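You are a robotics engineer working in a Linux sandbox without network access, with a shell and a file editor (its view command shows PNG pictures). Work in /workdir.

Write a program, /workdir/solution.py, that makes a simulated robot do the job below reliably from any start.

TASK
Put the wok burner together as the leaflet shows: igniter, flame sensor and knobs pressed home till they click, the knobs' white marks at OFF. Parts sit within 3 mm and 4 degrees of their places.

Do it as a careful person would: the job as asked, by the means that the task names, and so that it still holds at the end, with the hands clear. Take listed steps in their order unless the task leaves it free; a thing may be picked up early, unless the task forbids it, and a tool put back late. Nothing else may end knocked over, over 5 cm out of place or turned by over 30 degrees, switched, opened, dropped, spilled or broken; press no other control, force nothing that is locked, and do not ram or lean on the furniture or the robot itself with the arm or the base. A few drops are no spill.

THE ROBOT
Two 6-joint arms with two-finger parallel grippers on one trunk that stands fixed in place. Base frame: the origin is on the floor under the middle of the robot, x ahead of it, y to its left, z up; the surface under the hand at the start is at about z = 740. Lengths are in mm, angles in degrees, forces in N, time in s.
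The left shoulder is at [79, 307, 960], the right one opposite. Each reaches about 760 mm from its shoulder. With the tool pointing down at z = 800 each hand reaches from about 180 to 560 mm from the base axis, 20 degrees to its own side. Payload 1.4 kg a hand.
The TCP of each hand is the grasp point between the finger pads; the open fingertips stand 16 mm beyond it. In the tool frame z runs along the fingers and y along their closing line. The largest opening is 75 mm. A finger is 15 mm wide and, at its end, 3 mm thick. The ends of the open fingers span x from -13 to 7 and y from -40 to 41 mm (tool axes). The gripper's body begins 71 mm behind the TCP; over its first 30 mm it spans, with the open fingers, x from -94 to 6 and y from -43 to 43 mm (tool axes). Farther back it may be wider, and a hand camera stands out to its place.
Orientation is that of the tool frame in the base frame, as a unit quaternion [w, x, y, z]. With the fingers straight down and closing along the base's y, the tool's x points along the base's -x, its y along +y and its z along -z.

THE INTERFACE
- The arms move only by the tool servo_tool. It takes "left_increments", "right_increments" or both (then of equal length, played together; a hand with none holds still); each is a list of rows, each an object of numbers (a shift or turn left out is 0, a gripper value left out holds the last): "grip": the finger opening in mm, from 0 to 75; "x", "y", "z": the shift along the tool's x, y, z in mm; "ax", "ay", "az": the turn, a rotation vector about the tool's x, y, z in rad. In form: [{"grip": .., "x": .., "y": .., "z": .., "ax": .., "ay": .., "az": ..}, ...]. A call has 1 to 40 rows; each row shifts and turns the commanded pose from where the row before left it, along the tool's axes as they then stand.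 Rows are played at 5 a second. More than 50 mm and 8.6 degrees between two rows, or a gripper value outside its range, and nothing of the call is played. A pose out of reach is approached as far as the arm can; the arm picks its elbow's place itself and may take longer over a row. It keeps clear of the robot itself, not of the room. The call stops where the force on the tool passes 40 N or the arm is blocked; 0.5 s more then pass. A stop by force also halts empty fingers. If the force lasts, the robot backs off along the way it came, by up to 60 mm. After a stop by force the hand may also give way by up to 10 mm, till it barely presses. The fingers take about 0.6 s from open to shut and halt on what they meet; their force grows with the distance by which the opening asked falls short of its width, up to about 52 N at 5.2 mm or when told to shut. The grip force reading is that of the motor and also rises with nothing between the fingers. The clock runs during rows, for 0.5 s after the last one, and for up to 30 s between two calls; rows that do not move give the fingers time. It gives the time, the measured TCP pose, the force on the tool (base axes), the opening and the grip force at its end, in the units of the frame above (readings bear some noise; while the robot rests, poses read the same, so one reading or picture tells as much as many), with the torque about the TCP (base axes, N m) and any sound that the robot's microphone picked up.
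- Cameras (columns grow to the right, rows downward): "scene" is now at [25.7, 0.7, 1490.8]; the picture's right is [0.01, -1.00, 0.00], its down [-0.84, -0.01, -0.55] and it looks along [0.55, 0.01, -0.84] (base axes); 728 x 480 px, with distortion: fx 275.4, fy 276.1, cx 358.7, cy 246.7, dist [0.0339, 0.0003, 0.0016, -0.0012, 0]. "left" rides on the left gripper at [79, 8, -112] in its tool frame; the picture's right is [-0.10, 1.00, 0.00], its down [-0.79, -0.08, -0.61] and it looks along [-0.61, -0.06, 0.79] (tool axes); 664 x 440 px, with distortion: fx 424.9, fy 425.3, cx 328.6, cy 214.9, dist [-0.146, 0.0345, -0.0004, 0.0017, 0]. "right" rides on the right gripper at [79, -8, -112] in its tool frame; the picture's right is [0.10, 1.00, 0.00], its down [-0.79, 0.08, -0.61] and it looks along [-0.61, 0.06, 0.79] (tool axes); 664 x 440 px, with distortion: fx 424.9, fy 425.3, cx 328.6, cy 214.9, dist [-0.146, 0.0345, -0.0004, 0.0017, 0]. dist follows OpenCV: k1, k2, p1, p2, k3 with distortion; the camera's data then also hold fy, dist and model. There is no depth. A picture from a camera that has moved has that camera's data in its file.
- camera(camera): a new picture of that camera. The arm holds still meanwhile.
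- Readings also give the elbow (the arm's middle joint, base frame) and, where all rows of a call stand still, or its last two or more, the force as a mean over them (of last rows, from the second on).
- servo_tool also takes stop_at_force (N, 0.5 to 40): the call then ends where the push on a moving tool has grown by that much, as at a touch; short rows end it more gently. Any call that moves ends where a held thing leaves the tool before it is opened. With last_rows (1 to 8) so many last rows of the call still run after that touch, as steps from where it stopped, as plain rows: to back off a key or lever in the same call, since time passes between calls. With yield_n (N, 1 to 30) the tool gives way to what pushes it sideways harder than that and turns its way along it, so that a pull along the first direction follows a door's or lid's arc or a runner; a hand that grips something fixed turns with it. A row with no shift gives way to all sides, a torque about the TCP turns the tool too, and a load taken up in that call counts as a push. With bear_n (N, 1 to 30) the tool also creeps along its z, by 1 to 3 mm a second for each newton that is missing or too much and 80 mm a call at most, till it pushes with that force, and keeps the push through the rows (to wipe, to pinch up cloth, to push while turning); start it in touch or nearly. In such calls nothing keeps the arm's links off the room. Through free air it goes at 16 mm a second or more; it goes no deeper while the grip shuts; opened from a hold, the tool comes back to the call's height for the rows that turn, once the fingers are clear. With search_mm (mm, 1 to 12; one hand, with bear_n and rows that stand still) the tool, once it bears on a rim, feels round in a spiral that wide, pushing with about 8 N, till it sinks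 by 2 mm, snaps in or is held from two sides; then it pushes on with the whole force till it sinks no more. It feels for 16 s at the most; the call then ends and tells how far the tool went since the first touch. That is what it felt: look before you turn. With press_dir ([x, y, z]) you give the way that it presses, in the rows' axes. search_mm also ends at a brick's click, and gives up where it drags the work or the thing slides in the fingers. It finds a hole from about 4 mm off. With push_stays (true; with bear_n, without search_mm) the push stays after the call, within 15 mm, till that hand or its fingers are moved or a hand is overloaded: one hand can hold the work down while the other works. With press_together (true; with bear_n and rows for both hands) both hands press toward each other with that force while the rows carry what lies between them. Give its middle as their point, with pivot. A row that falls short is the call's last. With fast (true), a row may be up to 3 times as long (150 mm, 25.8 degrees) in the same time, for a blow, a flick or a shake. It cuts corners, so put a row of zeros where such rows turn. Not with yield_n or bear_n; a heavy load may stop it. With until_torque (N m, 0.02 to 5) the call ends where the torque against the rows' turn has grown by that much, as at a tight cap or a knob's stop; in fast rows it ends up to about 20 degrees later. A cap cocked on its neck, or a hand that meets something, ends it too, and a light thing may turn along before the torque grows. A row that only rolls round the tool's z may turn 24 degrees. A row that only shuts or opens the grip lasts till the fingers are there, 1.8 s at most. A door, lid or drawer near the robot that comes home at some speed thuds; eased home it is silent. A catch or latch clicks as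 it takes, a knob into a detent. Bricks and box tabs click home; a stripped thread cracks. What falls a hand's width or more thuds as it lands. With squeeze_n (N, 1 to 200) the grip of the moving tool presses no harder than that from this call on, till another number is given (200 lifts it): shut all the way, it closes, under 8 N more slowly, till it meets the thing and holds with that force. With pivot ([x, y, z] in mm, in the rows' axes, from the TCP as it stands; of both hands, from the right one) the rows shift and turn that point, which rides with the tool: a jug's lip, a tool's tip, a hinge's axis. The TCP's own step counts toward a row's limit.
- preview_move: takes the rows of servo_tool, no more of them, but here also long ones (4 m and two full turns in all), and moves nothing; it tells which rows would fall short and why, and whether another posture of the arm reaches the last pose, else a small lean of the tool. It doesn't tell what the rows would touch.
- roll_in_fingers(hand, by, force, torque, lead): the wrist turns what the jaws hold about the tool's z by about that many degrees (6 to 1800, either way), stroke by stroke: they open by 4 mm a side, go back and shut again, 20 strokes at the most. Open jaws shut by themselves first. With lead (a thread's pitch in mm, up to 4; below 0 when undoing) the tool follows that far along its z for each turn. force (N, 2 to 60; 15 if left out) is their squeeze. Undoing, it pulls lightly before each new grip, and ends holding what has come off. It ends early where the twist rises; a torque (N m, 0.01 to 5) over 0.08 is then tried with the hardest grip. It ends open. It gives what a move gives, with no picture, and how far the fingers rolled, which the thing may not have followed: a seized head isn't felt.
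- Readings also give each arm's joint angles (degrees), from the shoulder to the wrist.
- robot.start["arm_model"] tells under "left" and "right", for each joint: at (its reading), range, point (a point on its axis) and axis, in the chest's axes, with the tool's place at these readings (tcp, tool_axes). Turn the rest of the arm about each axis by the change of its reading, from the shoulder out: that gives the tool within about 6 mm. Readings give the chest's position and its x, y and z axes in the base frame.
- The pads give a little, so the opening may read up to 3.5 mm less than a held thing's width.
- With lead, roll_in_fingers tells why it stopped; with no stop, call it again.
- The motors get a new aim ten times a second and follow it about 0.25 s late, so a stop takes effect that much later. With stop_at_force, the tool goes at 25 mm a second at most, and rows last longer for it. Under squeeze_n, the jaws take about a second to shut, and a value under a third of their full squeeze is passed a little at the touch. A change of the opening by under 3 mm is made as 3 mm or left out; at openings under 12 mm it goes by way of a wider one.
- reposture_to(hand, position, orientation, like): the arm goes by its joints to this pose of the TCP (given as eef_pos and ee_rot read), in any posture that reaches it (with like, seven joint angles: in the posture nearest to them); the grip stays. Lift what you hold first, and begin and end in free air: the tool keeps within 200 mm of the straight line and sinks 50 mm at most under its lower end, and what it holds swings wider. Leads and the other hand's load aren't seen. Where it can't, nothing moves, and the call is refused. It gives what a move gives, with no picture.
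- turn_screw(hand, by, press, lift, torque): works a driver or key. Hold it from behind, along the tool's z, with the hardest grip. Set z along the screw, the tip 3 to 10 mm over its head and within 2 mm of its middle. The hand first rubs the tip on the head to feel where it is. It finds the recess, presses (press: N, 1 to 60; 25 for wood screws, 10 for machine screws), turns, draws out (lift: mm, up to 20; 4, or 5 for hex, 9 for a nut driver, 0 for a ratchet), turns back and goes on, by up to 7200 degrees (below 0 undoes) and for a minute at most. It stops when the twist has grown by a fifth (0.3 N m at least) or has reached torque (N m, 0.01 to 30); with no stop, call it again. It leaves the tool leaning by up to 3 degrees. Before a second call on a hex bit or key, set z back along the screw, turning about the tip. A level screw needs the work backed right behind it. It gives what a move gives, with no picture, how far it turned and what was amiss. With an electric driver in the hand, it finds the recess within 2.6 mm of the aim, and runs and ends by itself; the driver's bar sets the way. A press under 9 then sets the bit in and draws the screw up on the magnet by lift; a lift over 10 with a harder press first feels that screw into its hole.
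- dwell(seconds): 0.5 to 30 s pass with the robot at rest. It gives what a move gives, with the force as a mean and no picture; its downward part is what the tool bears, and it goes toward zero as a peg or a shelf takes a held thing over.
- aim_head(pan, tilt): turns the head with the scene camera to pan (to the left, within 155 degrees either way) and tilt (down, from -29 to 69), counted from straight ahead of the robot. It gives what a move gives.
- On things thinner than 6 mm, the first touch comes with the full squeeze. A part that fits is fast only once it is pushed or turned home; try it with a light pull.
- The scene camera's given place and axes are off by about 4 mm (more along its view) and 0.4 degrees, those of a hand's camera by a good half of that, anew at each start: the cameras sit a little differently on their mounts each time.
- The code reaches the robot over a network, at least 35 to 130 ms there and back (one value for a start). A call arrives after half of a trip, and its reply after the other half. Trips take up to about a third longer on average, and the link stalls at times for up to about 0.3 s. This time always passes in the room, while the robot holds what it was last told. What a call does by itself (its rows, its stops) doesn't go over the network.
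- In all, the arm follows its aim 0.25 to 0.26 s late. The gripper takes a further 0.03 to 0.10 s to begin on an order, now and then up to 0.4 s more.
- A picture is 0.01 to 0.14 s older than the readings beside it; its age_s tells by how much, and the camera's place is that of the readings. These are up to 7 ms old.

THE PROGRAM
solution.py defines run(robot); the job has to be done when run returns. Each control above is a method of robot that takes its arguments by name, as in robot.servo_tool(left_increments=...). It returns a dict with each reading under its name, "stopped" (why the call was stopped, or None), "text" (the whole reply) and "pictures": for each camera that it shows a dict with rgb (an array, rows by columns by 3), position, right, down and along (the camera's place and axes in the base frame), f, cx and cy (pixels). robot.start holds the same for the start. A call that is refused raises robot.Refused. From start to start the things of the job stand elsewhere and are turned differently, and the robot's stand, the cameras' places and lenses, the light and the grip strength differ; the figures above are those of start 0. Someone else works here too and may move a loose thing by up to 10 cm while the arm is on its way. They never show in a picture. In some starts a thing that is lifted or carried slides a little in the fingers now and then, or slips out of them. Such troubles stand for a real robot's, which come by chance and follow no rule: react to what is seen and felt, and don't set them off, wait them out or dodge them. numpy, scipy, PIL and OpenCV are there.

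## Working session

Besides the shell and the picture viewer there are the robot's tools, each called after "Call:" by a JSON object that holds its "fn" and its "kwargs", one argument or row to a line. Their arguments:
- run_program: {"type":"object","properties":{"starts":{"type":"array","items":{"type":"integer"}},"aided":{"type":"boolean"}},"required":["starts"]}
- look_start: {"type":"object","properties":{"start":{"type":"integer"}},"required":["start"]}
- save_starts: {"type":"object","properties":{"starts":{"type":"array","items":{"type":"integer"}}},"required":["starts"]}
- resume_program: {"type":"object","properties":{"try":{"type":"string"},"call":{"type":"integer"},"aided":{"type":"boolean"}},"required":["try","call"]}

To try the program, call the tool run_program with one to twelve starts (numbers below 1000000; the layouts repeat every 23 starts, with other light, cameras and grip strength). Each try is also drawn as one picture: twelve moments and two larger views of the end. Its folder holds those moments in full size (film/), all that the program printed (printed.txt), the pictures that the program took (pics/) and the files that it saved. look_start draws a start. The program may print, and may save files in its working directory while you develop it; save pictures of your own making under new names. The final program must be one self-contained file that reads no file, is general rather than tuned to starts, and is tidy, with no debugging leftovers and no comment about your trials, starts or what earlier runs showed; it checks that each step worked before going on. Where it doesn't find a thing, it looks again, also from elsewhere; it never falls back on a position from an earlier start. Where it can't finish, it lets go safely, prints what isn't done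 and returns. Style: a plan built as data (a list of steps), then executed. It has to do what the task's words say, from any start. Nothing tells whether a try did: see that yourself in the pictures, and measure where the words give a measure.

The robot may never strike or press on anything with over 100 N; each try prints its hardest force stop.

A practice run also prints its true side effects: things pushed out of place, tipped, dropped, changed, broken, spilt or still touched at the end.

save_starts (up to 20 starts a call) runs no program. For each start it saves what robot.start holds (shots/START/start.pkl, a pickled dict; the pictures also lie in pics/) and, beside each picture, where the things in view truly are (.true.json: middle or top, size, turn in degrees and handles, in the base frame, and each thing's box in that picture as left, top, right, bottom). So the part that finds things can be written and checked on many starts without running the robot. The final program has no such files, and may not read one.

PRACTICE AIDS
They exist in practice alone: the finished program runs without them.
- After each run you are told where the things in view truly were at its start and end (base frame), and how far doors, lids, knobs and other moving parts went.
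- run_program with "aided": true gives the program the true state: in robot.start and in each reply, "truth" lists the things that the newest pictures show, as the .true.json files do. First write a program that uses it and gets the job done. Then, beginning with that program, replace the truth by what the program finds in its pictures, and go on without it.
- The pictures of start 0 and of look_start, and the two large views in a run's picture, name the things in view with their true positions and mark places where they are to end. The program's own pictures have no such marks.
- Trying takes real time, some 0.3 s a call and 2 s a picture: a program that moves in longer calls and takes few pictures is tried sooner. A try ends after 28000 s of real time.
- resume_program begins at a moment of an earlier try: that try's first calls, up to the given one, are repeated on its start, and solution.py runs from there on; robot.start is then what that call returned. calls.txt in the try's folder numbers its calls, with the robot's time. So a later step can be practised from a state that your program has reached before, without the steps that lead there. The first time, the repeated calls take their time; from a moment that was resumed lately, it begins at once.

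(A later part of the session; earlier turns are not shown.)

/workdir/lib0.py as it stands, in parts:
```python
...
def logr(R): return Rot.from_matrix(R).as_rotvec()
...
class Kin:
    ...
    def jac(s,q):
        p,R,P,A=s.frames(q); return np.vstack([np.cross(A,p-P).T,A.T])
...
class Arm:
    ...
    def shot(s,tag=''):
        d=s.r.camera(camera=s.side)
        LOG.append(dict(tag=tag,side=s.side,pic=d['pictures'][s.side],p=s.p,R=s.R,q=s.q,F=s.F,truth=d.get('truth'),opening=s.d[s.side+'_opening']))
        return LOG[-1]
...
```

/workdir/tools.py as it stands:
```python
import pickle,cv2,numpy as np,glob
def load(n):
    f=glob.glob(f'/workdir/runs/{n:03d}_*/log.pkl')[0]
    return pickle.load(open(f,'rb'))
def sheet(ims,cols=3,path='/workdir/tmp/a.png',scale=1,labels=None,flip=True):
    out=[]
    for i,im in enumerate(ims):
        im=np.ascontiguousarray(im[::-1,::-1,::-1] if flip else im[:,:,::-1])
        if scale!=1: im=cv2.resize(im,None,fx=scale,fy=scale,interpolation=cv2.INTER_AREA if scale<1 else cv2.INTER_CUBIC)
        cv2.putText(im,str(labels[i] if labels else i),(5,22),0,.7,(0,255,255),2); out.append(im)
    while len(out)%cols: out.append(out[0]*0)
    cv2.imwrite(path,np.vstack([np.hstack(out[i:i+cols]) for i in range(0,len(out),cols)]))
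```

View /workdir/tmp/a.png

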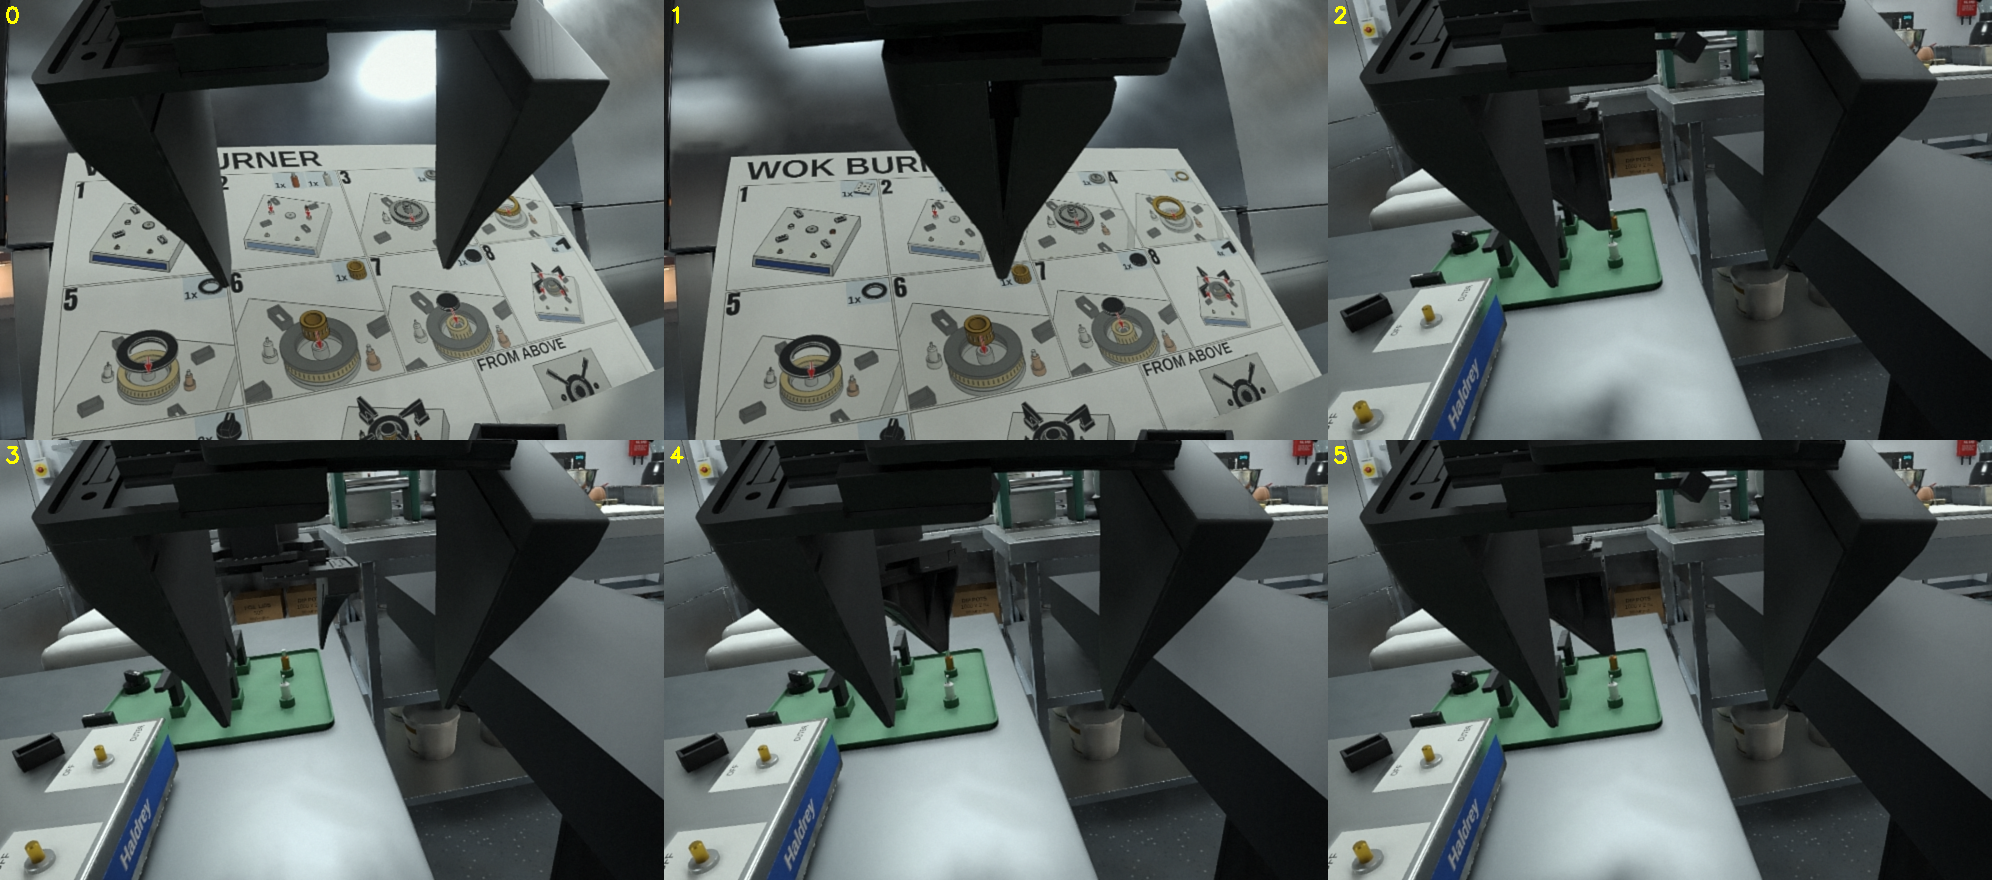

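View /workdir/tmp/b.png

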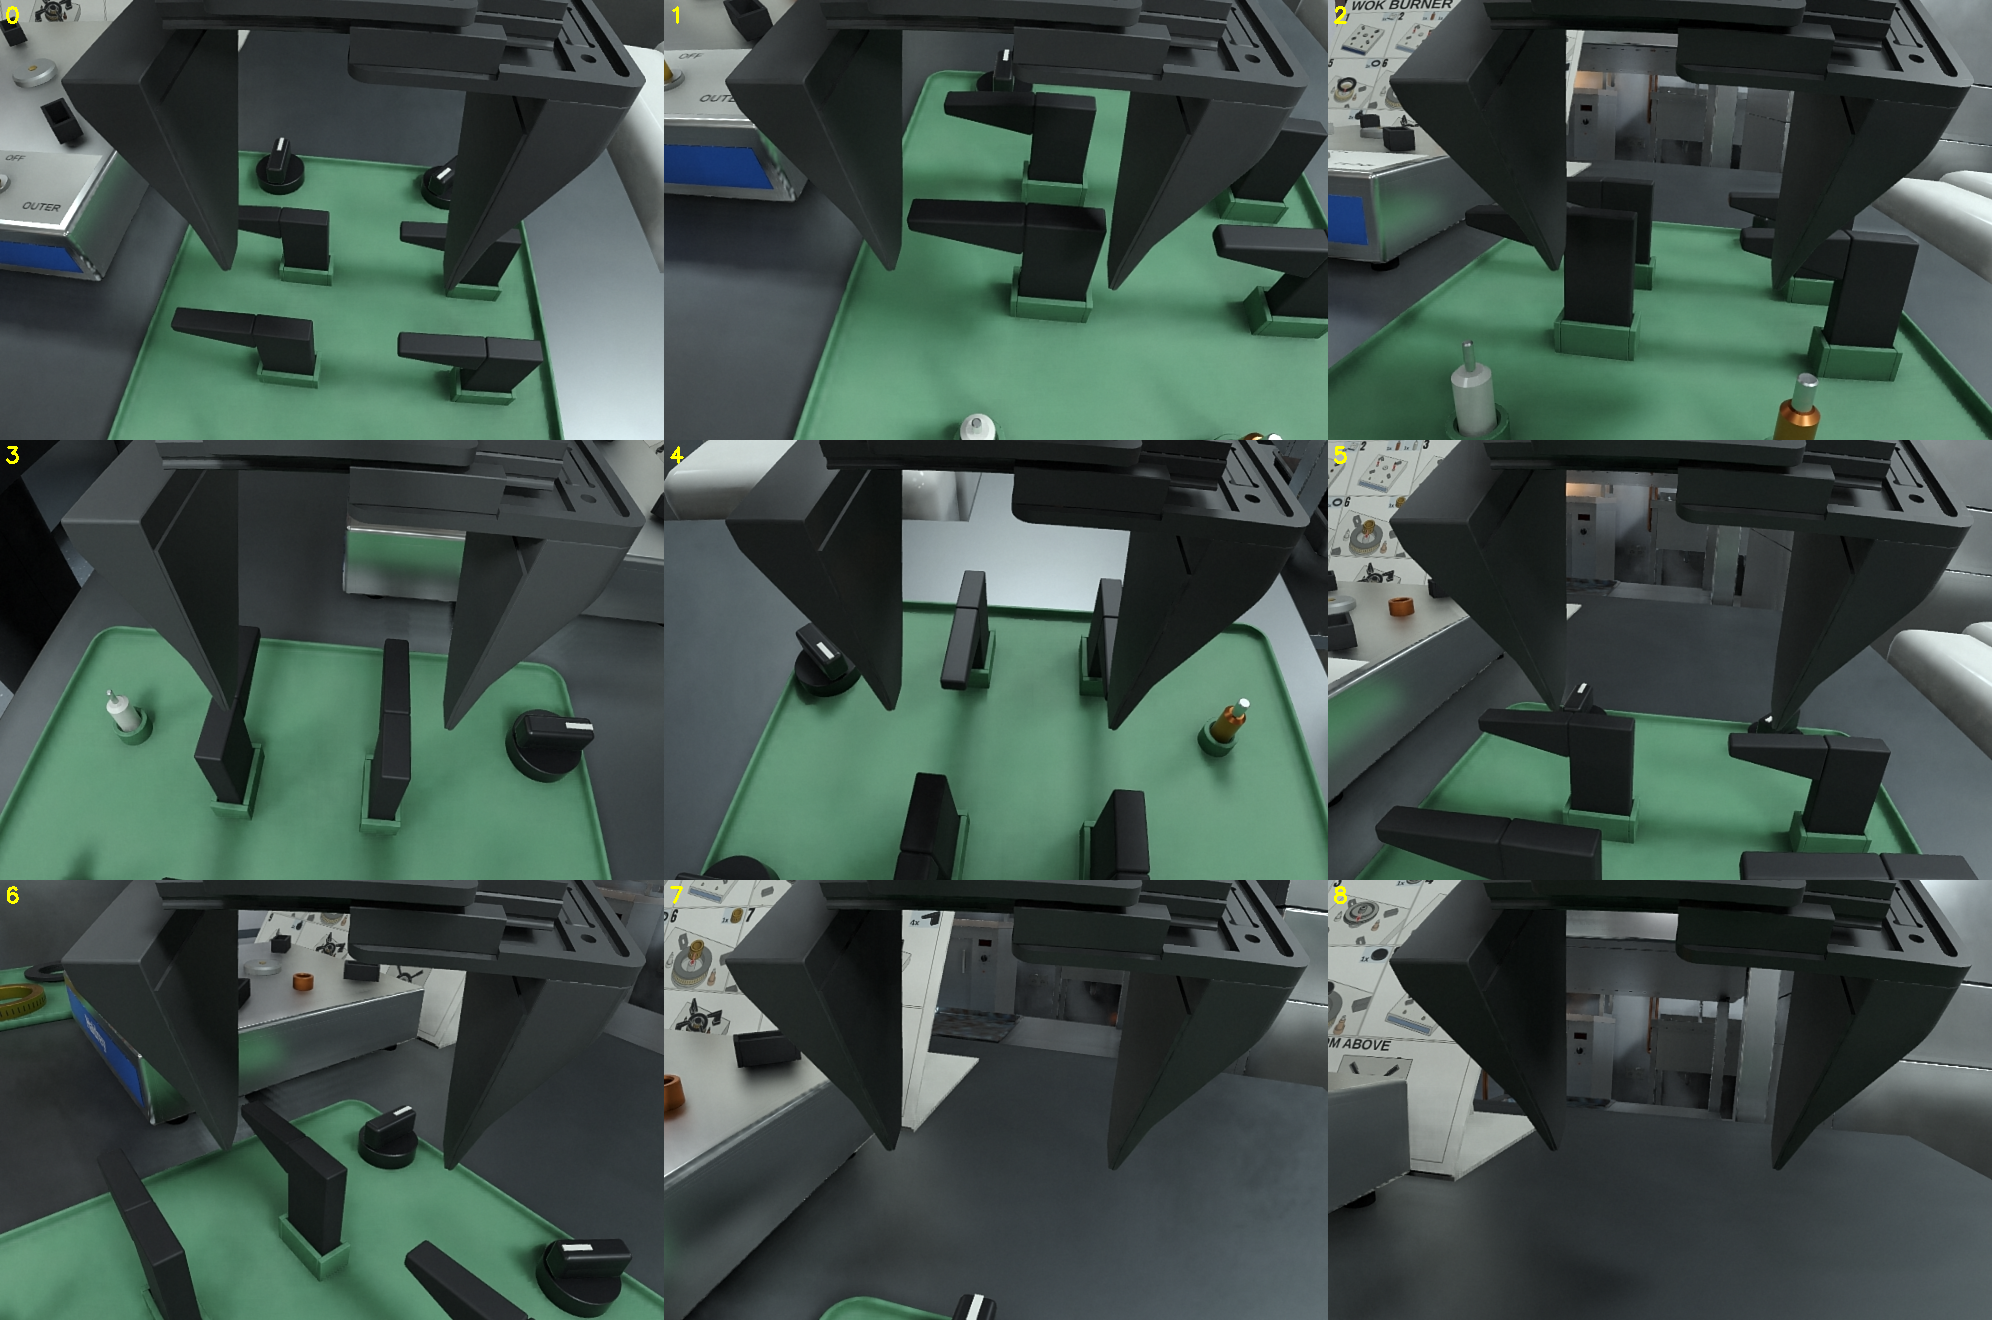

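```bash
cd /workdir && cat > t1.py <<'EOF'
from tools import *; from lib0 import *
D=load(9);L=D['log']
def ray(l,u,v):
    pic=l['pic'];K=np.array([[pic['f'],0,pic['cx']],[0,pic['fy'],pic['cy']],[0,0,1]])
    x,y=cv2.undistortPoints(np.array([[[663-u,439-v]]],float),K,pic['dist'])[0,0]
    Rc=np.c_[pic['right'],pic['down'],pic['along']]
    return l['R'].T@(pic['position']-l['p']),l['R'].T@Rc@np.array([x,y,1])
def tri(a,b):
    A=np.c_[a[1],-b[1]];s=np.linalg.lstsq(A,b[0]-a[0],rcond=None)[0]
    return (a[0]+a[1]*s[0]+b[0]+b[1]*s[1])/2
for n,sg,a,b in (('tipL',1,(226,287),(338,278)),('kinkL',1,(185,243),(321,232)),('outL',1,(68,141),(235,130)),('out2L',1,(46,97),(221,82)),('innL',1,(153,127),(326,118)),
   ('tipR',-1,(447,267),(342,278)),('kinkR',-1,(487,215),(357,230)),('outR',-1,(592,113),(447,119)),('out2R',-1,(608,83),(452,90)),('innR',-1,(515,127),(353,122)),('inn2R',-1,(530,80),(354,84))):
    r0=ray(L[0],*a);r1=ray(L[3],*b);r0=(r0[0]-[0,sg*37.5,0],r0[1]);print(n,tri(r0,r1).round(1))
for u,v,sg in ((210,89,1),(218,180,1),(230,270,1),(436,30,-1),(436,140,-1),(437,250,-1),(153,127,1),(515,127,-1),(226,287,1),(447,267,-1)):
    o,d=ray(L[0],u,v);print('inner plane',(o+d*(sg*37.5-o[1])/d[1]).round(1))
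print(ray(L[0],328,215), np.c_[L[0]['pic']['right'],L[0]['pic']['down'],L[0]['pic']['along']].T@L[0]['R'])
# stiffness
class RB: start=D['start']
for side in('left','right'):
    K=Kin(D['start'],side);E=[];T=[]
    for m in D['mov']:
        if m['side']!=side: continue
        J=K.jac(m['q']);dq=np.linalg.solve(J,np.r_[m['cp']-m['p'],logr(m['cR']@m['R'].T)])
        tau=J.T@np.r_[m['F']/1000,m['T']];E.append(dq);T.append(tau)
    E=np.array(E);T=np.array(T);print(side,'dq std deg',np.degrees(E.std(0)).round(2),'mean',np.degrees(E.mean(0)).round(2),'max',np.degrees(abs(E).max(0)).round(2),'tau std',T.std(0).round(2),'slope',((E*T).sum(0)/(E*E).sum(0)).round(1),[np.corrcoef(E[:,i],T[:,i])[0,1].round(2) for i in range(6)])
EOF
python3 t1.py; python3 -c "
from tools import *
L=load(9)['log']
g=lambda im:(255*(im/255.)**.5).astype(np.uint8)
sheet([g(L[i]['pic']['rgb']) for i in (0,3)],2,scale=1.5)"
```

```text
tipL [ 7.6 -1.1 11.1]
kinkL [ 10.1   4.  -18.7]
outL [  6.2  21.5 -53.6]
out2L [  2.9  22.9 -63.4]
innL [  5.9   1.7 -54.8]
tipR [ 5.5 -2.7 14.4]
kinkR [ 10.6  -5.8 -20.1]
outR [  5.9 -25.9 -52.4]
out2R [  7.4 -24.7 -61.7]
innR [  8.4  -3.9 -52.9]
inn2R [  8.   -3.9 -63.8]
inner plane [-47.3  37.5 -28.5]
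inner plane [-25.2  37.5  -6.3]
inner plane [-5.2 37.5 20.7]
inner plane [-44.3 -37.5 -47.8]
inner plane [-24.8 -37.5 -18.4]
inner plane [ -0.6 -37.5  11.8]
inner plane [  9.5  37.5 -58.3]
inner plane [ 14.8 -37.5 -56.7]
inner plane [ 4.7 37.5 15.9]
inner plane [  9.5 -37.5   7. ]
(array([  79.72884673,    7.40040015, -112.54245899]), array([-0.62676351, -0.04806136,  0.77825157])) [[-9.92765741e-02  9.95008634e-01  8.42662270e-04]
 [-7.87527129e-01 -7.80763092e-02 -6.11411785e-01]
 [-6.08416410e-01 -6.13776725e-02  7.91322073e-01]]
left dq std deg [0.12 0.25 0.38 0.39 0.16 0.26] mean [ 0.    0.46 -0.63  0.1  -0.   -0.13] max [0.21 0.79 1.27 0.78 0.24 0.49] tau std [0.28 0.25 0.65 0.46 0.08 0.06] slope [ 74.2  37.2 -79.1  20.    2.4  -4.5] [np.float64(0.54), np.float64(0.63), np.float64(-0.82), np.float64(-0.02), np.float64(0.11), np.float64(-0.67)]
right dq std deg [0.2  0.48 0.59 0.44 0.17 0.2 ] mean [ 0.04  0.03  0.02 -0.03 -0.   -0.07] max [0.43 0.98 1.43 0.99 0.45 0.52] tau std [0.23 0.68 1.53 1.22 0.08 0.08] slope [-12.   -2.5  23.5 -49.6   0.4  -7.7] [np.float64(-0.16), np.float64(-0.05), np.float64(0.15), np.float64(-0.3), np.float64(0.02), np.float64(-0.35)]
```

View /workdir/tmp/a.png

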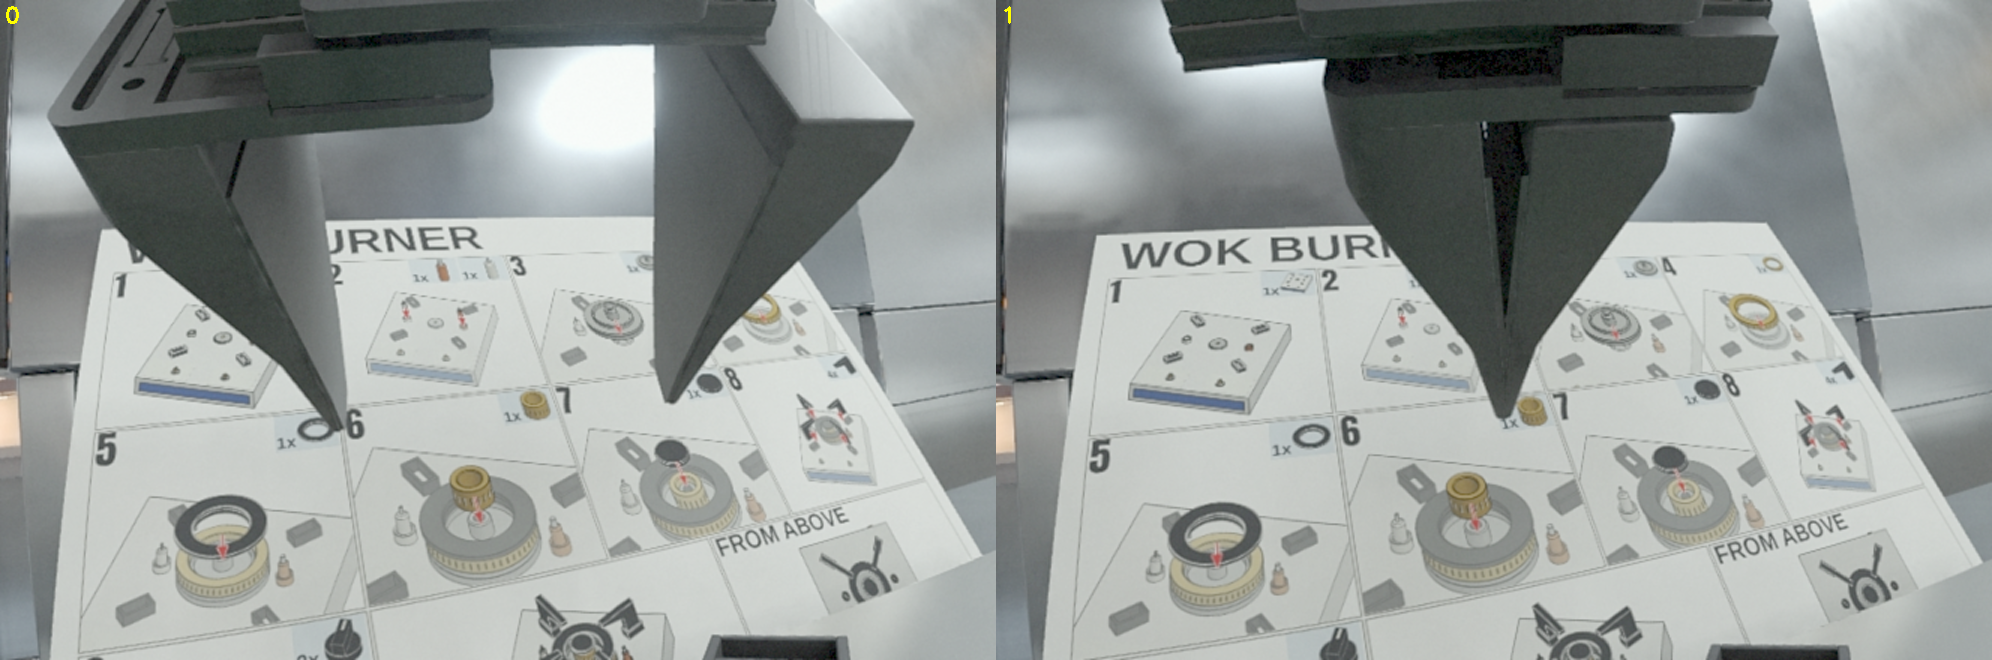

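```bash
mkdir -p /workdir/src && cd /workdir && cat > src/a_math.py <<'EOF'
import itertools
import math
from collections import namedtuple

import cv2
import numpy as np
from scipy.spatial import ConvexHull
from scipy.spatial.transform import Rotation

# Lengths are in mm and forces in N. A pose is a 4 x 4 matrix.
TABLE = 740.0
UP = np.array([0.0, 0.0, 1.0])


class Failed(Exception):
    """A step did not work out."""


# ---------------------------------------------------------------- poses

def rot(vector):
    return cv2.Rodrigues(np.asarray(vector, float))[0]


def rotvec(matrix):
    return Rotation.from_matrix(matrix[:3, :3]).as_rotvec()


def pose(place=(0, 0, 0), axes=None, yaw=0.0):
    out = np.eye(4)
    out[:3, :3] = rot(UP * math.radians(yaw)) if axes is None else axes
    out[:3, 3] = place
    return out


def inv(frame):
    axes = frame[:3, :3].T
    return pose(-axes @ frame[:3, 3], axes)


def apply(frame, points):
    return np.asarray(points, float) @ frame[:3, :3].T + frame[:3, 3]


def nudged(frame, twist):
    """The pose shifted by twist[:3] and turned about its own origin by twist[3:]."""
    return pose(frame[:3, 3] + twist[:3], rot(twist[3:]) @ frame[:3, :3])


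def shifted(frame, shift):
    return pose(frame[:3, 3] + shift, frame[:3, :3])


def gap(start, end):
    """The twist that nudges start to end."""
    return np.r_[end[:3, 3] - start[:3, 3], rotvec(end[:3, :3] @ start[:3, :3].T)]


def yaw_of(frame):
    return math.degrees(math.atan2(frame[1, 0], frame[0, 0]))


def tilt_of(frame):
    return math.degrees(math.acos(np.clip(frame[2, 2], -1, 1)))


def wrap(degrees):
    return (degrees + 180) % 360 - 180


def heading(degrees):
    return np.array([math.cos(math.radians(degrees)), math.sin(math.radians(degrees)), 0.0])


def unit(vectors):
    return vectors / np.maximum(np.linalg.norm(vectors, axis=-1, keepdims=True), 1e-9)


def tool_pose(place, yaw, lean):
    """Fingers down, leaning by `lean` degrees towards the heading `yaw`, closing level."""
    axes = rot(UP * math.radians(yaw)) @ rot([0, -math.radians(lean), 0]) @ np.diag([-1.0, 1.0, -1.0])
    return pose(place, axes)
EOF
cat > src/b_solids.py <<'EOF'


# ---------------------------------------------------------------- solids and their edges

BLACK, WARM, GREEN, WHITE, METAL, HIDDEN = range(6)


def edge_rows(points, along, face_a, face_b, rounding, look):
    """Edge samples: point, direction, normals of the two faces, rounding radius, look."""
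    count = len(points)
    columns = [np.broadcast_to(v, (count, 3)) for v in (points, along, face_a, face_b)]
    return np.c_[np.hstack(columns), np.full(count, rounding), np.full(count, look)]


def spread(length):
    count = int(3 + 1.31 * math.sqrt(length))
    return (np.arange(count)[:, None] + 0.5) / count


class Tube:
    """An upright cylinder, hollow if it has a bore."""

    def __init__(self, radius, low, high, look, bore=0.0, at=(0, 0), rounding=0.8):
        self.radius, self.low, self.high, self.bore = radius, low, high, bore
        self.look, self.rounding, self.at = look, rounding, np.array([*at, 0.0])

    def edges(self):
        rows = []
        for radius, side in ((self.radius, 1), (self.bore, -1)):
            if radius:
                turn = 2 * np.pi * spread(50 * radius)
                out = np.c_[np.cos(turn), np.sin(turn), 0 * turn]
                for height, face in ((self.high, UP), (self.low, -UP)):
                    rows.append(edge_rows(self.at + radius * out + height * UP, np.cross(UP, out),
                                          side * out, face, self.rounding, self.look))
        return np.vstack(rows)

    def flanks(self, eye):
        """The two lines where the wall turns away from the eye."""
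        towards = (eye - self.at) * [1, 1, 0]
        cosine = min(self.radius / max(np.linalg.norm(towards), 1e-6), 0.999)
        towards = unit(towards)
        heights = self.low + 1 + (self.high - self.low - 2) * spread(self.high - self.low)
        rows = []
        for side in (1, -1):
            out = cosine * towards + side * math.sqrt(1 - cosine ** 2) * np.cross(UP, towards)
            rows.append(edge_rows(self.at + self.radius * out + heights * UP, UP, unit(out + 0.2 * towards),
                                  unit(out - 0.2 * towards), 0.0, self.look))
        return np.vstack(rows)

    def blocks(self, points, eye):
        """Which lines from the points to the eye pass through the solid."""
        start, way = points - self.at, eye - points
        rise = np.where(np.abs(way[:, 2]) < 1e-6, 1e-6, way[:, 2])
        ends = np.sort((np.array([self.low, self.high]) - start[:, 2:]) / rise[:, None], axis=1).clip(0, 1)
        a, b, c = (way[:, :2] ** 2).sum(1) + 1e-9, (start * way)[:, :2].sum(1), (start[:, :2] ** 2).sum(1)
        t = np.c_[ends, np.clip(-b / a, ends[:, 0], ends[:, 1])]
        square = a[:, None] * t * t + 2 * b[:, None] * t + c[:, None]
        return (ends[:, 1] > ends[:, 0]) & (square.min(1) < self.radius ** 2) & (square.max(1) > self.bore ** 2)

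    def distance(self, points):
        local = points - self.at
        radial = np.hypot(local[:, 0], local[:, 1])
        sideways = np.maximum(radial - self.radius, self.bore - radial if self.bore else -np.inf)
        return np.maximum(sideways, np.maximum(local[:, 2] - self.high, self.low - local[:, 2]))


class Hull:
    """A convex solid around some corners."""

    def __init__(self, corners, look, rounding=0.8):
        self.corners, self.look, self.rounding = np.asarray(corners, float), look, rounding
        self.hull = ConvexHull(self.corners)
        self.planes = self.hull.equations[np.unique(self.hull.equations.round(4), axis=0, return_index=True)[1]]

    def edges(self):
        rows = {}
        for face, corners in enumerate(self.hull.simplices):
            for k, other in enumerate(self.hull.neighbors[face]):
                one, two = self.hull.equations[[face, other], :3]
                ends = tuple(sorted(np.delete(corners, k)))
                if one @ two < 0.995:
                    a, b = self.corners[list(ends)]
                    points = a + (b - a) * (0.06 + 0.88 * spread(np.linalg.norm(b - a)))
                    rows[ends] = edge_rows(points, unit(b - a), one, two, self.rounding, self.look)
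        return np.vstack([rows[ends] for ends in sorted(rows)])

    def blocks(self, points, eye):
        height = points @ self.planes[:, :3].T + self.planes[:, 3]
        slope = (eye - points) @ self.planes[:, :3].T
        cross = -height / np.where(np.abs(slope) < 1e-9, 1e-9, slope)
        return np.where(slope < -1e-9, cross, 0).max(1).clip(0) < np.where(slope >= -1e-9, cross, 1).min(1).clip(None, 1)

    def distance(self, points):
        return (points @ self.planes[:, :3].T + self.planes[:, 3]).max(1)


def box(half_x, half_y, low, high, look, frame=np.eye(4), rounding=0.8):
    corners = list(itertools.product((-half_x, half_x), (-half_y, half_y), (low, high)))
    return Hull(apply(frame, corners), look, rounding)


def outline(corners, look):
    """Edges of a flat patch that faces up; its corners run anticlockwise."""
    corners, rows = np.asarray(corners, float), []
    for a, b in zip(corners, np.roll(corners, -1, axis=0)):
        along = unit(b - a)
        out = np.cross(along, UP)
        points = a + (b - a) * (0.05 + 0.9 * spread(np.linalg.norm(b - a)))
        rows.append(edge_rows(points, along, unit(UP + 0.01 * out), unit(0.01 * out - UP), 0.0, look))
    return np.vstack(rows)


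def rectangle(x0, x1, y0, y1, height, look):
    return outline([(x0, y0, height), (x1, y0, height), (x1, y1, height), (x0, y1, height)], look)


class Shape:
    """Solids and painted outlines that belong together."""

    def __init__(self, solids, outlines=()):
        self.solids = solids
        shown = [solid for solid in solids if solid.look != HIDDEN]
        self.tubes = [solid for solid in shown if isinstance(solid, Tube) and solid.high - solid.low > 4]
        self.rows = np.vstack([solid.edges() for solid in shown] + list(outlines) + [np.zeros((0, 14))])
        self.points = np.vstack([solid.edges()[:, :3] for solid in solids])
        self.middle = (self.points.min(0) + self.points.max(0)) / 2
        self.reach = np.linalg.norm(self.points - self.middle, axis=1).max() + 3

    def contour(self, eye):
        """Edge points as seen from the eye: place, direction, outward normal, look, and whether it is an outline."""
        rows = np.vstack([self.rows] + [tube.flanks(eye) for tube in self.tubes])
        point, along, one, two = (rows[:, k:k + 3] for k in (0, 3, 6, 9))
        sight = unit(eye - point)
        facing = np.c_[(one * sight).sum(1), (two * sight).sum(1)]
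        is_outline = facing.min(1) < 0.08
        middle = unit(one + two)
        out = unit(np.cross(along, sight))
        out *= np.where((out * middle).sum(1) < 0, -1, 1)[:, None]
        bend = np.maximum((one * middle).sum(1), 0.3)[:, None]
        place = point + rows[:, 12:13] * (np.where(is_outline[:, None], out, middle) - middle / bend)
        usable = (facing.max(1) > 0.03) & (np.abs((along * sight).sum(1)) < 0.95)
        probe = point + 0.5 * np.where(is_outline[:, None], out, middle) + 0.8 * sight
        return place, along, out, rows[:, 13].astype(int), is_outline, usable, probe

    def blocks(self, points, eye):
        way = eye - points
        t = (((self.middle - points) * way).sum(1) / (way * way).sum(1)).clip(0, 1)
        near = np.linalg.norm(points + t[:, None] * way - self.middle, axis=1) < self.reach
        out = np.zeros(len(points), bool)
        if near.any():
            out[near] = np.any([solid.blocks(points[near], eye) for solid in self.solids], axis=0)
        return out

    def distance(self, points):
        return np.min([solid.distance(points) for solid in self.solids], axis=0)
EOF
cat > src/d_picture.py <<'EOF'


# ---------------------------------------------------------------- pictures

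class Picture:
    def __init__(self, shot):
        self.rgb = cv2.GaussianBlur(np.asarray(shot["rgb"], np.float32), (0, 0), 0.6)
        self.focal = np.array([shot["f"], shot.get("fy", shot["f"])])
        self.centre = np.array([shot["cx"], shot["cy"]])
        self.dist = np.asarray(shot.get("dist", np.zeros(5)), float)
        self.size = np.array(self.rgb.shape[1::-1])

    def project(self, local):
        """Pixels of points in the camera's frame; far outside for points that it cannot see."""
        depth = np.maximum(local[..., 2], 1e-3)
        x, y = np.clip(local[..., 0] / depth, -1.3, 1.3), np.clip(local[..., 1] / depth, -1.0, 1.0)
        k1, k2, p1, p2, k3 = self.dist
        r = x * x + y * y
        scale = 1 + r * (k1 + r * (k2 + r * k3))
        bent = np.stack([x * scale + 2 * p1 * x * y + p2 * (r + 2 * x * x),
                         y * scale + p1 * (r + 2 * y * y) + 2 * p2 * x * y], axis=-1)
        return np.where(local[..., 2:] > 10, bent * self.focal + self.centre, -1e4)

    def contains(self, pixels, margin=4):
        return ((pixels > margin) & (pixels < self.size - 1 - margin)).all(-1)

    def sample(self, pixels, image=None):
        pixels = np.asarray(pixels, np.float32)
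        return cv2.remap(self.rgb if image is None else image, pixels[..., 0], pixels[..., 1],
                         cv2.INTER_LINEAR, borderMode=cv2.BORDER_REPLICATE)

    def edges_across(self, pixels, normals, looks, is_outline, span):
        """Along each normal: how much each pixel looks like that edge, and where exactly the edge lies."""
        steps = np.arange(-span - 3, span + 4.0)
        line = pixels[:, None] + steps[:, None] * normals[:, None]
        aside = 1.3 * normals[:, None, ::-1] * [-1, 1]
        strips = [self.sample(line + k * aside) for k in (-1, 0, 1)]
        colour = sum(strips) / 3
        level = np.sqrt(colour.mean(2) + 12)[:, 2:-2]
        step = np.linalg.norm(colour[:, 1:-3] - colour[:, 3:-1], axis=2)
        sideways = np.linalg.norm(strips[0] - strips[2], axis=2)[:, 2:-2]
        contrast = np.maximum(step - 0.7 * sideways, 0) / level
        total = colour.sum(2) + 30
        tints = [np.log(total), (colour[..., 0] - colour[..., 2]) / total,
                 (colour[..., 1] - np.maximum(colour[..., 0], colour[..., 2])) / total]
        light, warm, green = (tint[:, :-4] - tint[:, 4:] for tint in tints)
        expected = np.select([looks[:, None] == look for look in (BLACK, WARM, GREEN, WHITE)],
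                             [-4 * light - 12 * green, 12 * warm, 25 * green,
                              np.maximum(5 * light - 15 * green, -2 * light)], 0.7)
        match = contrast ** 2 / (contrast ** 2 + 2.0) * np.where(is_outline[:, None], expected.clip(0, 1), 0.4)
        before, here, after = step[:, :-2], step[:, 1:-1], step[:, 2:]
        peak = (here >= before) & (here > after)
        offset = 0.5 * (before - after) / np.minimum(before - 2 * here + after, -1e-6)
        return match[:, 1:-1] * peak, steps[3:-3] + offset.clip(-0.5, 0.5)


Edges = namedtuple("Edges", "place pixel normal slope look is_outline")


def visible_edges(picture, camera, shape, frame, blockers):
    """The edge samples of a shape that the camera can see, and how their pixels move with their places."""
    eye = camera[:3, 3]
    place, along, out, look, is_outline, usable, probe = shape.contour(apply(inv(frame), eye))
    to_camera = inv(camera) @ frame
    local = apply(to_camera, place)
    pixel = picture.project(local)
    keep = np.flatnonzero(usable & picture.contains(pixel))
    probe = apply(frame, probe)
    for other, other_frame in blockers:
        if len(keep):
            back = inv(other_frame)
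            keep = keep[~other.blocks(apply(back, probe[keep]), apply(back, eye))]
    local, pixel = local[keep], pixel[keep]
    moves = np.stack([picture.project(local + 0.1 * axis) - pixel for axis in camera[:3, :3]], axis=2) / 0.1
    tangent = np.einsum("nij,nj->ni", moves, along[keep] @ frame[:3, :3].T)
    normal = unit(tangent[:, ::-1] * [-1, 1])
    slope = np.einsum("ni,nij->nj", normal, moves)
    side = np.where((slope * (out[keep] @ frame[:3, :3].T)).sum(1) < 0, -1, 1)[:, None]
    return Edges(apply(frame, place[keep]), pixel, normal * side, slope * side, look[keep], is_outline[keep]), keep
EOF
cat > meas.py <<'EOF'
# offline shape measurement
exec(''.join(open(f'/workdir/src/{n}.py').read() for n in ('a_math','b_solids','d_picture')))
from tools import *
def finger(sg,op,m=2.0):
    c=[]
    for z,x0,x1,y1 in ((16,-4,6,3),(-19,-32,10,6)):
        c+= [(x,sg*(op/2+y),z+(m if z>0 else 0)) for x in (x0-m,x1+m) for y in (-m,y1+m)]
    d=[(x,sg*(op/2+y),z) for z,x0,x1,y1 in ((-19,-32,10,6),(-53,-62,9,25),(-72,-70,9,26)) for x in (x0-m,x1+m) for y in (-m,y1+m)]
    return [Hull(c,HIDDEN),Hull(d,HIDDEN)]
def gripper(op): return Shape(finger(1,op)+finger(-1,op)+[Hull(list(itertools.product((-96,10),(-66,66),(-100,-58))),HIDDEN)])
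P0=dict(by=30.6,zp=71,zs=86,sr=105.5,sa=19,sb=10,px=72,pr=10,pb=6.5,pz=81,br=20,bz=78,kx=55,ky=-110,kr=4.5,kz=86,wr=9,wz=74,x0=22,x1=122,y0=-140,y1=-75,
 tx=135,ty=160,tz=11,
 b_r=52,b_z=16,b_r2=37,b_r3=33,b_z2=24,b_r4=10,b_z4=36,
 c_r=52,c_b=38,c_z=17, r_r=54,r_b=33,r_z0=6,r_z=13,r_r2=37, i_r=19,i_b=11,i_z=28, k_r=21,k_z0=7,k_z=14,k_r2=10,
 s_a=15,s_b=6,s_z=66,s_tip=60,s_z0=48,s_z1=58,s_b2=6, h_a=19,h_b=10,h_z=20,h_r=9.5,h_z2=15,
 p_r=6,p_z=31,p_r2=1.7,p_z2=42,q_z=31,q_r2=2.8, n_r=21,n_z=12,n_a=6,n_b=19,n_z2=30,m_a=2,m_0=5,m_1=18)
def shapes(p):
    g=namedtuple('g',p)(**p);S={}
    sol=[box(130,145,10,g.zp-.3,HIDDEN)]
    for a in (45,135,225,315): sol.append(box(g.sa,g.sb,g.zp,g.zs,BLACK,pose(heading(a)*g.sr+[0,g.by,0],yaw=a)))
    sol+=[Tube(g.pr,g.zp,g.pz,WHITE,g.pb,(-g.px,g.by)),Tube(g.pr,g.zp,g.pz,WARM,g.pb,(g.px,g.by)),Tube(g.br,g.zp,g.bz,WHITE,0,(0,g.by),1.5)]
    for s in (1,-1): sol+=[Tube(g.kr,g.wz,g.kz,WARM,0,(s*g.kx,g.ky)),Tube(g.wr,g.zp,g.wz,METAL,0,(s*g.kx,g.ky))]
    S['wok burner base']=Shape(sol,[rectangle(g.x0,g.x1,g.y0,g.y1,g.zp,WHITE),rectangle(-g.x1,-g.x0,g.y0,g.y1,g.zp,WHITE)])
    t=rectangle(-g.tx,g.tx,-g.ty,g.ty,g.tz,GREEN)
    S['ltray']=Shape([box(133,158,0,3.9,HIDDEN)],[t])
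    S['rtray']=Shape([box(133,158,0,3.9,HIDDEN)],[t])
    S['burner body']=Shape([Tube(g.b_r,0,g.b_z,WHITE),Tube(g.b_r2,g.b_z,g.b_z2,METAL,g.b_r3),Tube(g.b_r4,g.b_z,g.b_z4,METAL,rounding=2)])
    S['outer crown']=Shape([Tube(g.c_r,0,g.c_z,WARM,g.c_b)])
    S['outer cap ring']=Shape([Tube(g.r_r,g.r_z0,g.r_z,BLACK,g.r_b),Tube(g.r_r2,0,g.r_z0,BLACK,g.r_b)])
    S['inner crown']=Shape([Tube(g.i_r,0,g.i_z,WARM,g.i_b)])
    S['inner cap']=Shape([Tube(g.k_r,g.k_z0,g.k_z,BLACK),Tube(g.k_r2,0,g.k_z0,BLACK)])
    o=22.5
    S['pan support']=Shape([box(g.s_a,g.s_b,0,g.s_z,BLACK,pose((o,0,0))),Hull([(x+o,y,z) for x,z0 in ((-g.s_a,g.s_z0),(-g.s_tip,g.s_z1)) for y in (-g.s_b2,g.s_b2) for z in (z0,g.s_z)],BLACK),
        box(g.h_a,g.h_b,0,g.h_z-4,GREEN,pose((o,0,0)))])
    S['igniter pin']=Shape([Tube(g.p_r,0,g.p_z,WHITE,rounding=1.5),Tube(g.p_r2,g.p_z,g.p_z2,METAL),Tube(g.h_r,0,g.h_z2-4,GREEN,7)])
    S['flame sensor']=Shape([Tube(g.p_r,0,g.q_z,WARM,rounding=1.5),Tube(g.q_r2,g.q_z,g.p_z2,METAL),Tube(g.h_r,0,g.h_z2-4,GREEN,7)])
    S['gas knob']=Shape([Tube(g.n_r,0,g.n_z,BLACK),box(g.n_a,g.n_b,g.n_z,g.n_z2,BLACK,rounding=2)],[rectangle(-g.m_a,g.m_a,g.m_0,g.m_1,g.n_z2,WHITE)])
    return S
def objs_of(l,allt):
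    out=[]
    for t in allt:
        n=t['name']
        if 'leaflet' in n: continue
        if 'tray' in n: n='ltray' if t['size'][2]<15 else 'rtray'
        out.append((n,pose([*t['centre'][:2],t['foot_top_z'][0]],yaw=t['yaw'])))
    return out
def cam_of(l):
    p=l['pic'];return pose(p['position'],Rotation.from_matrix(np.c_[p['right'],p['down'],p['along']]).as_matrix())
def draw(pic,Es,raw,scale=2):
    im=cv2.resize((255*(raw/255.)**.7).astype(np.uint8),None,fx=scale,fy=scale,interpolation=cv2.INTER_CUBIC)
    for E in Es:
        for p,o in zip(E.pixel,E.is_outline):
            u,v=((p+.5)*scale-.5).round().astype(int); im[v:v+2,u:u+2]=(255,0,0) if o else (0,200,255)
    return im
def assoc(pic,E,span,sig,pred=0):
    m,off=pic.edges_across(E.pixel,E.normal,E.look,E.is_outline,span)
    w=m*np.exp(-.5*((off-pred)/sig)**2);j=w.argmax(1);i=np.arange(len(j))
    return off[i,j],w[i,j]
def coarse(pic,Es,span):
    E=Edges(*[np.concatenate(c) for c in zip(*Es)])
    m,off=pic.edges_across(E.pixel,E.normal,E.look,E.is_outline,int(span*1.5)+8)
    m=cv2.GaussianBlur(m.astype(np.float32),(0,0),sigmaX=2.5,sigmaY=.01);c=m.shape[1]//2
    g=np.arange(-span,span+1,2.);G=np.stack(np.meshgrid(g,g),-1).reshape(-1,2);best=(-1,)
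    r=E.pixel-pic.centre
    for a in np.radians(np.arange(-4,4.1,1)):
        d=(E.normal@G.T+((E.normal*(r[:,::-1]*[-1,1])).sum(1)*a)[:,None]).round().astype(int).clip(-c,c)+c
        s=np.take_along_axis(m,d,1).sum(0);k=s.argmax()
        if s[k]>best[0]: best=(s[k],G[k],a)
    return best[1:]
def fitcam(l,objs,S,cam=None):
    pic=Picture(l['pic']);c0=cam_of(l);mount=inv(pose(l['p'],l['R']))@c0;G=gripper(l['opening'])
    def edges(cam):
        B=[(G,cam@inv(mount))]+[(S[n],f) for n,f in objs]
        return [visible_edges(pic,cam,S[n],f,B) for n,f in objs]
    if cam is None:
        cam=c0
        Es=[e for e,k in edges(cam)]
        if sum(len(e.pixel) for e in Es)<60: return None
        (du,dv),a=coarse(pic,Es,44)
        cam=cam@pose(axes=rot([dv/440,-du/440,-a]))
        for sig in (8,6,5,4,3,2,1.5,1.5):
            E=Edges(*[np.concatenate(c) for c in zip(*[e for e,k in edges(cam)])])
            d,w=assoc(pic,E,int(3*sig),sig)
            J=-np.c_[E.slope,np.cross(E.place-cam[:3,3],E.slope)];W=np.diag([1/8**2]*3+[1/.06**2]*3)*sig**2
            cam=nudged(cam,np.linalg.solve(J.T@(J*w[:,None])+W,J.T@(w*d)-W@gap(c0,cam)))
    return cam,edges(cam),pic
def truth_all(D):
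    th={}
    for l in D['log']:
        for t in l['truth']: th[(t['name'],tuple(t['centre']))]=t
    return list(th.values())
if __name__=='__main__':
    S=shapes(P0);out=[]
    for run in (6,9):
        D=load(run);allt=truth_all(D)
        for i,l in enumerate(D['log']):
            if l['tag'] in ('other','fingL','fingR'): continue
            objs=objs_of(l,[t for t in allt if t['name']!='gas knob']+[t for t in l['truth'] if t['name']=='gas knob'])
            r=fitcam(l,objs,S)
            if r is None: continue
            cam,Es,pic=r;E=Edges(*[np.concatenate(c) for c in zip(*[e for e,k in Es])]);d,w=assoc(pic,E,4,1.5);e=gap(cam_of(l),cam)
            print(run,i,len(w),w[E.is_outline].mean().round(2),e[:3].round(1),np.degrees(e[3:]).round(1))
            out.append((run,i,cam,objs))
    pickle.dump(out,open('tmp/cams.pkl','wb'))
EOF
time python3 meas.py
```

```text
6 0 1004 0.6 [-0.7 -1.9  1.1] [ 1.7 -0.6 -1.8]
6 1 798 0.75 [ 0.1 -2.9  0.9] [ 2.2 -0.2 -1.6]
6 2 644 0.66 [-0.1 -2.4  1. ] [ 2.2 -0.1 -1.5]
6 3 613 0.51 [-2.1 -1.3 -0.5] [ 1.8 -0.9 -1.8]
6 4 897 0.55 [ 0.3 -0.8 -0.2] [ 1.7 -0.6 -1.7]
6 5 856 0.51 [ 0.2 -0.3  1.6] [ 1.2 -0.1 -2.1]
6 6 1284 0.58 [ 2.1 -2.8  1.8] [ 1.7 -0.4 -1.7]
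6 7 396 0.58 [-1.9 -0.4 -2.2] [ 1.9 -0.5 -0.7]
6 8 475 0.58 [-4.1 -0.5 -1.9] [ 1.7 -1.3 -1.8]
6 9 780 0.62 [-4.5 -1.2  0.3] [ 2.1 -0.6 -1.1]
6 10 409 0.51 [ 5.8 -5.1  0.7] [ 1.  -0.2 -2.2]
6 11 738 0.53 [-0.7 -1.5  0.1] [ 1.1  0.2 -2.1]
6 12 379 0.71 [-0.5 -2.9 -0.2] [ 1.1  0.2 -2.5]
6 13 557 0.61 [ 0.5 -2.9 -0.7] [ 0.9  0.2 -2.5]
6 14 411 0.73 [-0.4 -3.  -0.2] [ 0.7  0.5 -2.4]
6 15 453 0.51 [-2.4 -1.3 -0.9] [ 1.5  0.4 -1.5]
6 16 177 0.58 [-1.4 -2.1 -1. ] [ 1.4  1.  -1.6]
6 17 531 0.49 [-3.1 -1.8 -0.1] [ 1.8  0.6 -0.9]
6 18 672 0.58 [-3.3 -2.4 -0. ] [ 1.8  0.4 -1.2]
6 19 573 0.58 [-3.1 -4.7 -0.1] [ 1.7  0.8 -1.1]
9 12 1054 0.59 [-1.2  1.7  0.9] [-0.8 -1.1  0.7]
9 13 517 0.55 [-1.7  0.6  1.9] [-0.4 -0.6  0.4]
9 14 601 0.48 [-2.3  1.2  0.9] [-0.7 -0.9  0.4]
9 15 752 0.5 [-2.9  0.8  1.9] [-0.5 -0.8  0. ]
9 16 689 0.56 [-2. -1.  3.] [-0.1 -0.8  0.2]
9 17 902 0.58 [-2.1  0.2  2.6] [-0.4 -1.1  0.5]
9 18 747 0.62 [-2.8  0.8  0.1] [-0.7 -1.1  0.5]
9 19 569 0.59 [-2.1  0.   0.6] [-0.4 -0.8  0.3]
9 20 779 0.55 [-2.3 -0.4  1.9] [-0.4 -0.6  0.2]
9 21 838 0.59 [-1.8  0.9  2.7] [-0.9 -0.8  0.5]
9 22 501 0.67 [-1.5  2.2  1.6] [-0.5 -0.7  0.6]
9 23 81 0.56 [-1.1  2.7 -4.3] [ 0.3 -1.   0.2]
9 25 356 0.38 [-1.8  1.9 -0.6] [-0.6 -0.6  0.1]
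9 26 714 0.58 [-4.3  1.3 -0.8] [-0.5 -1.4  0.2]
9 27 617 0.5 [-4.5  1.8  1. ] [-0.5 -1.5 -0. ]
9 28 1032 0.59 [-5.1  2.4 -0.4] [-0.3 -1.8  0.3]
real	0m13.067s
user	0m18.970s
sys	0m0.478s
```

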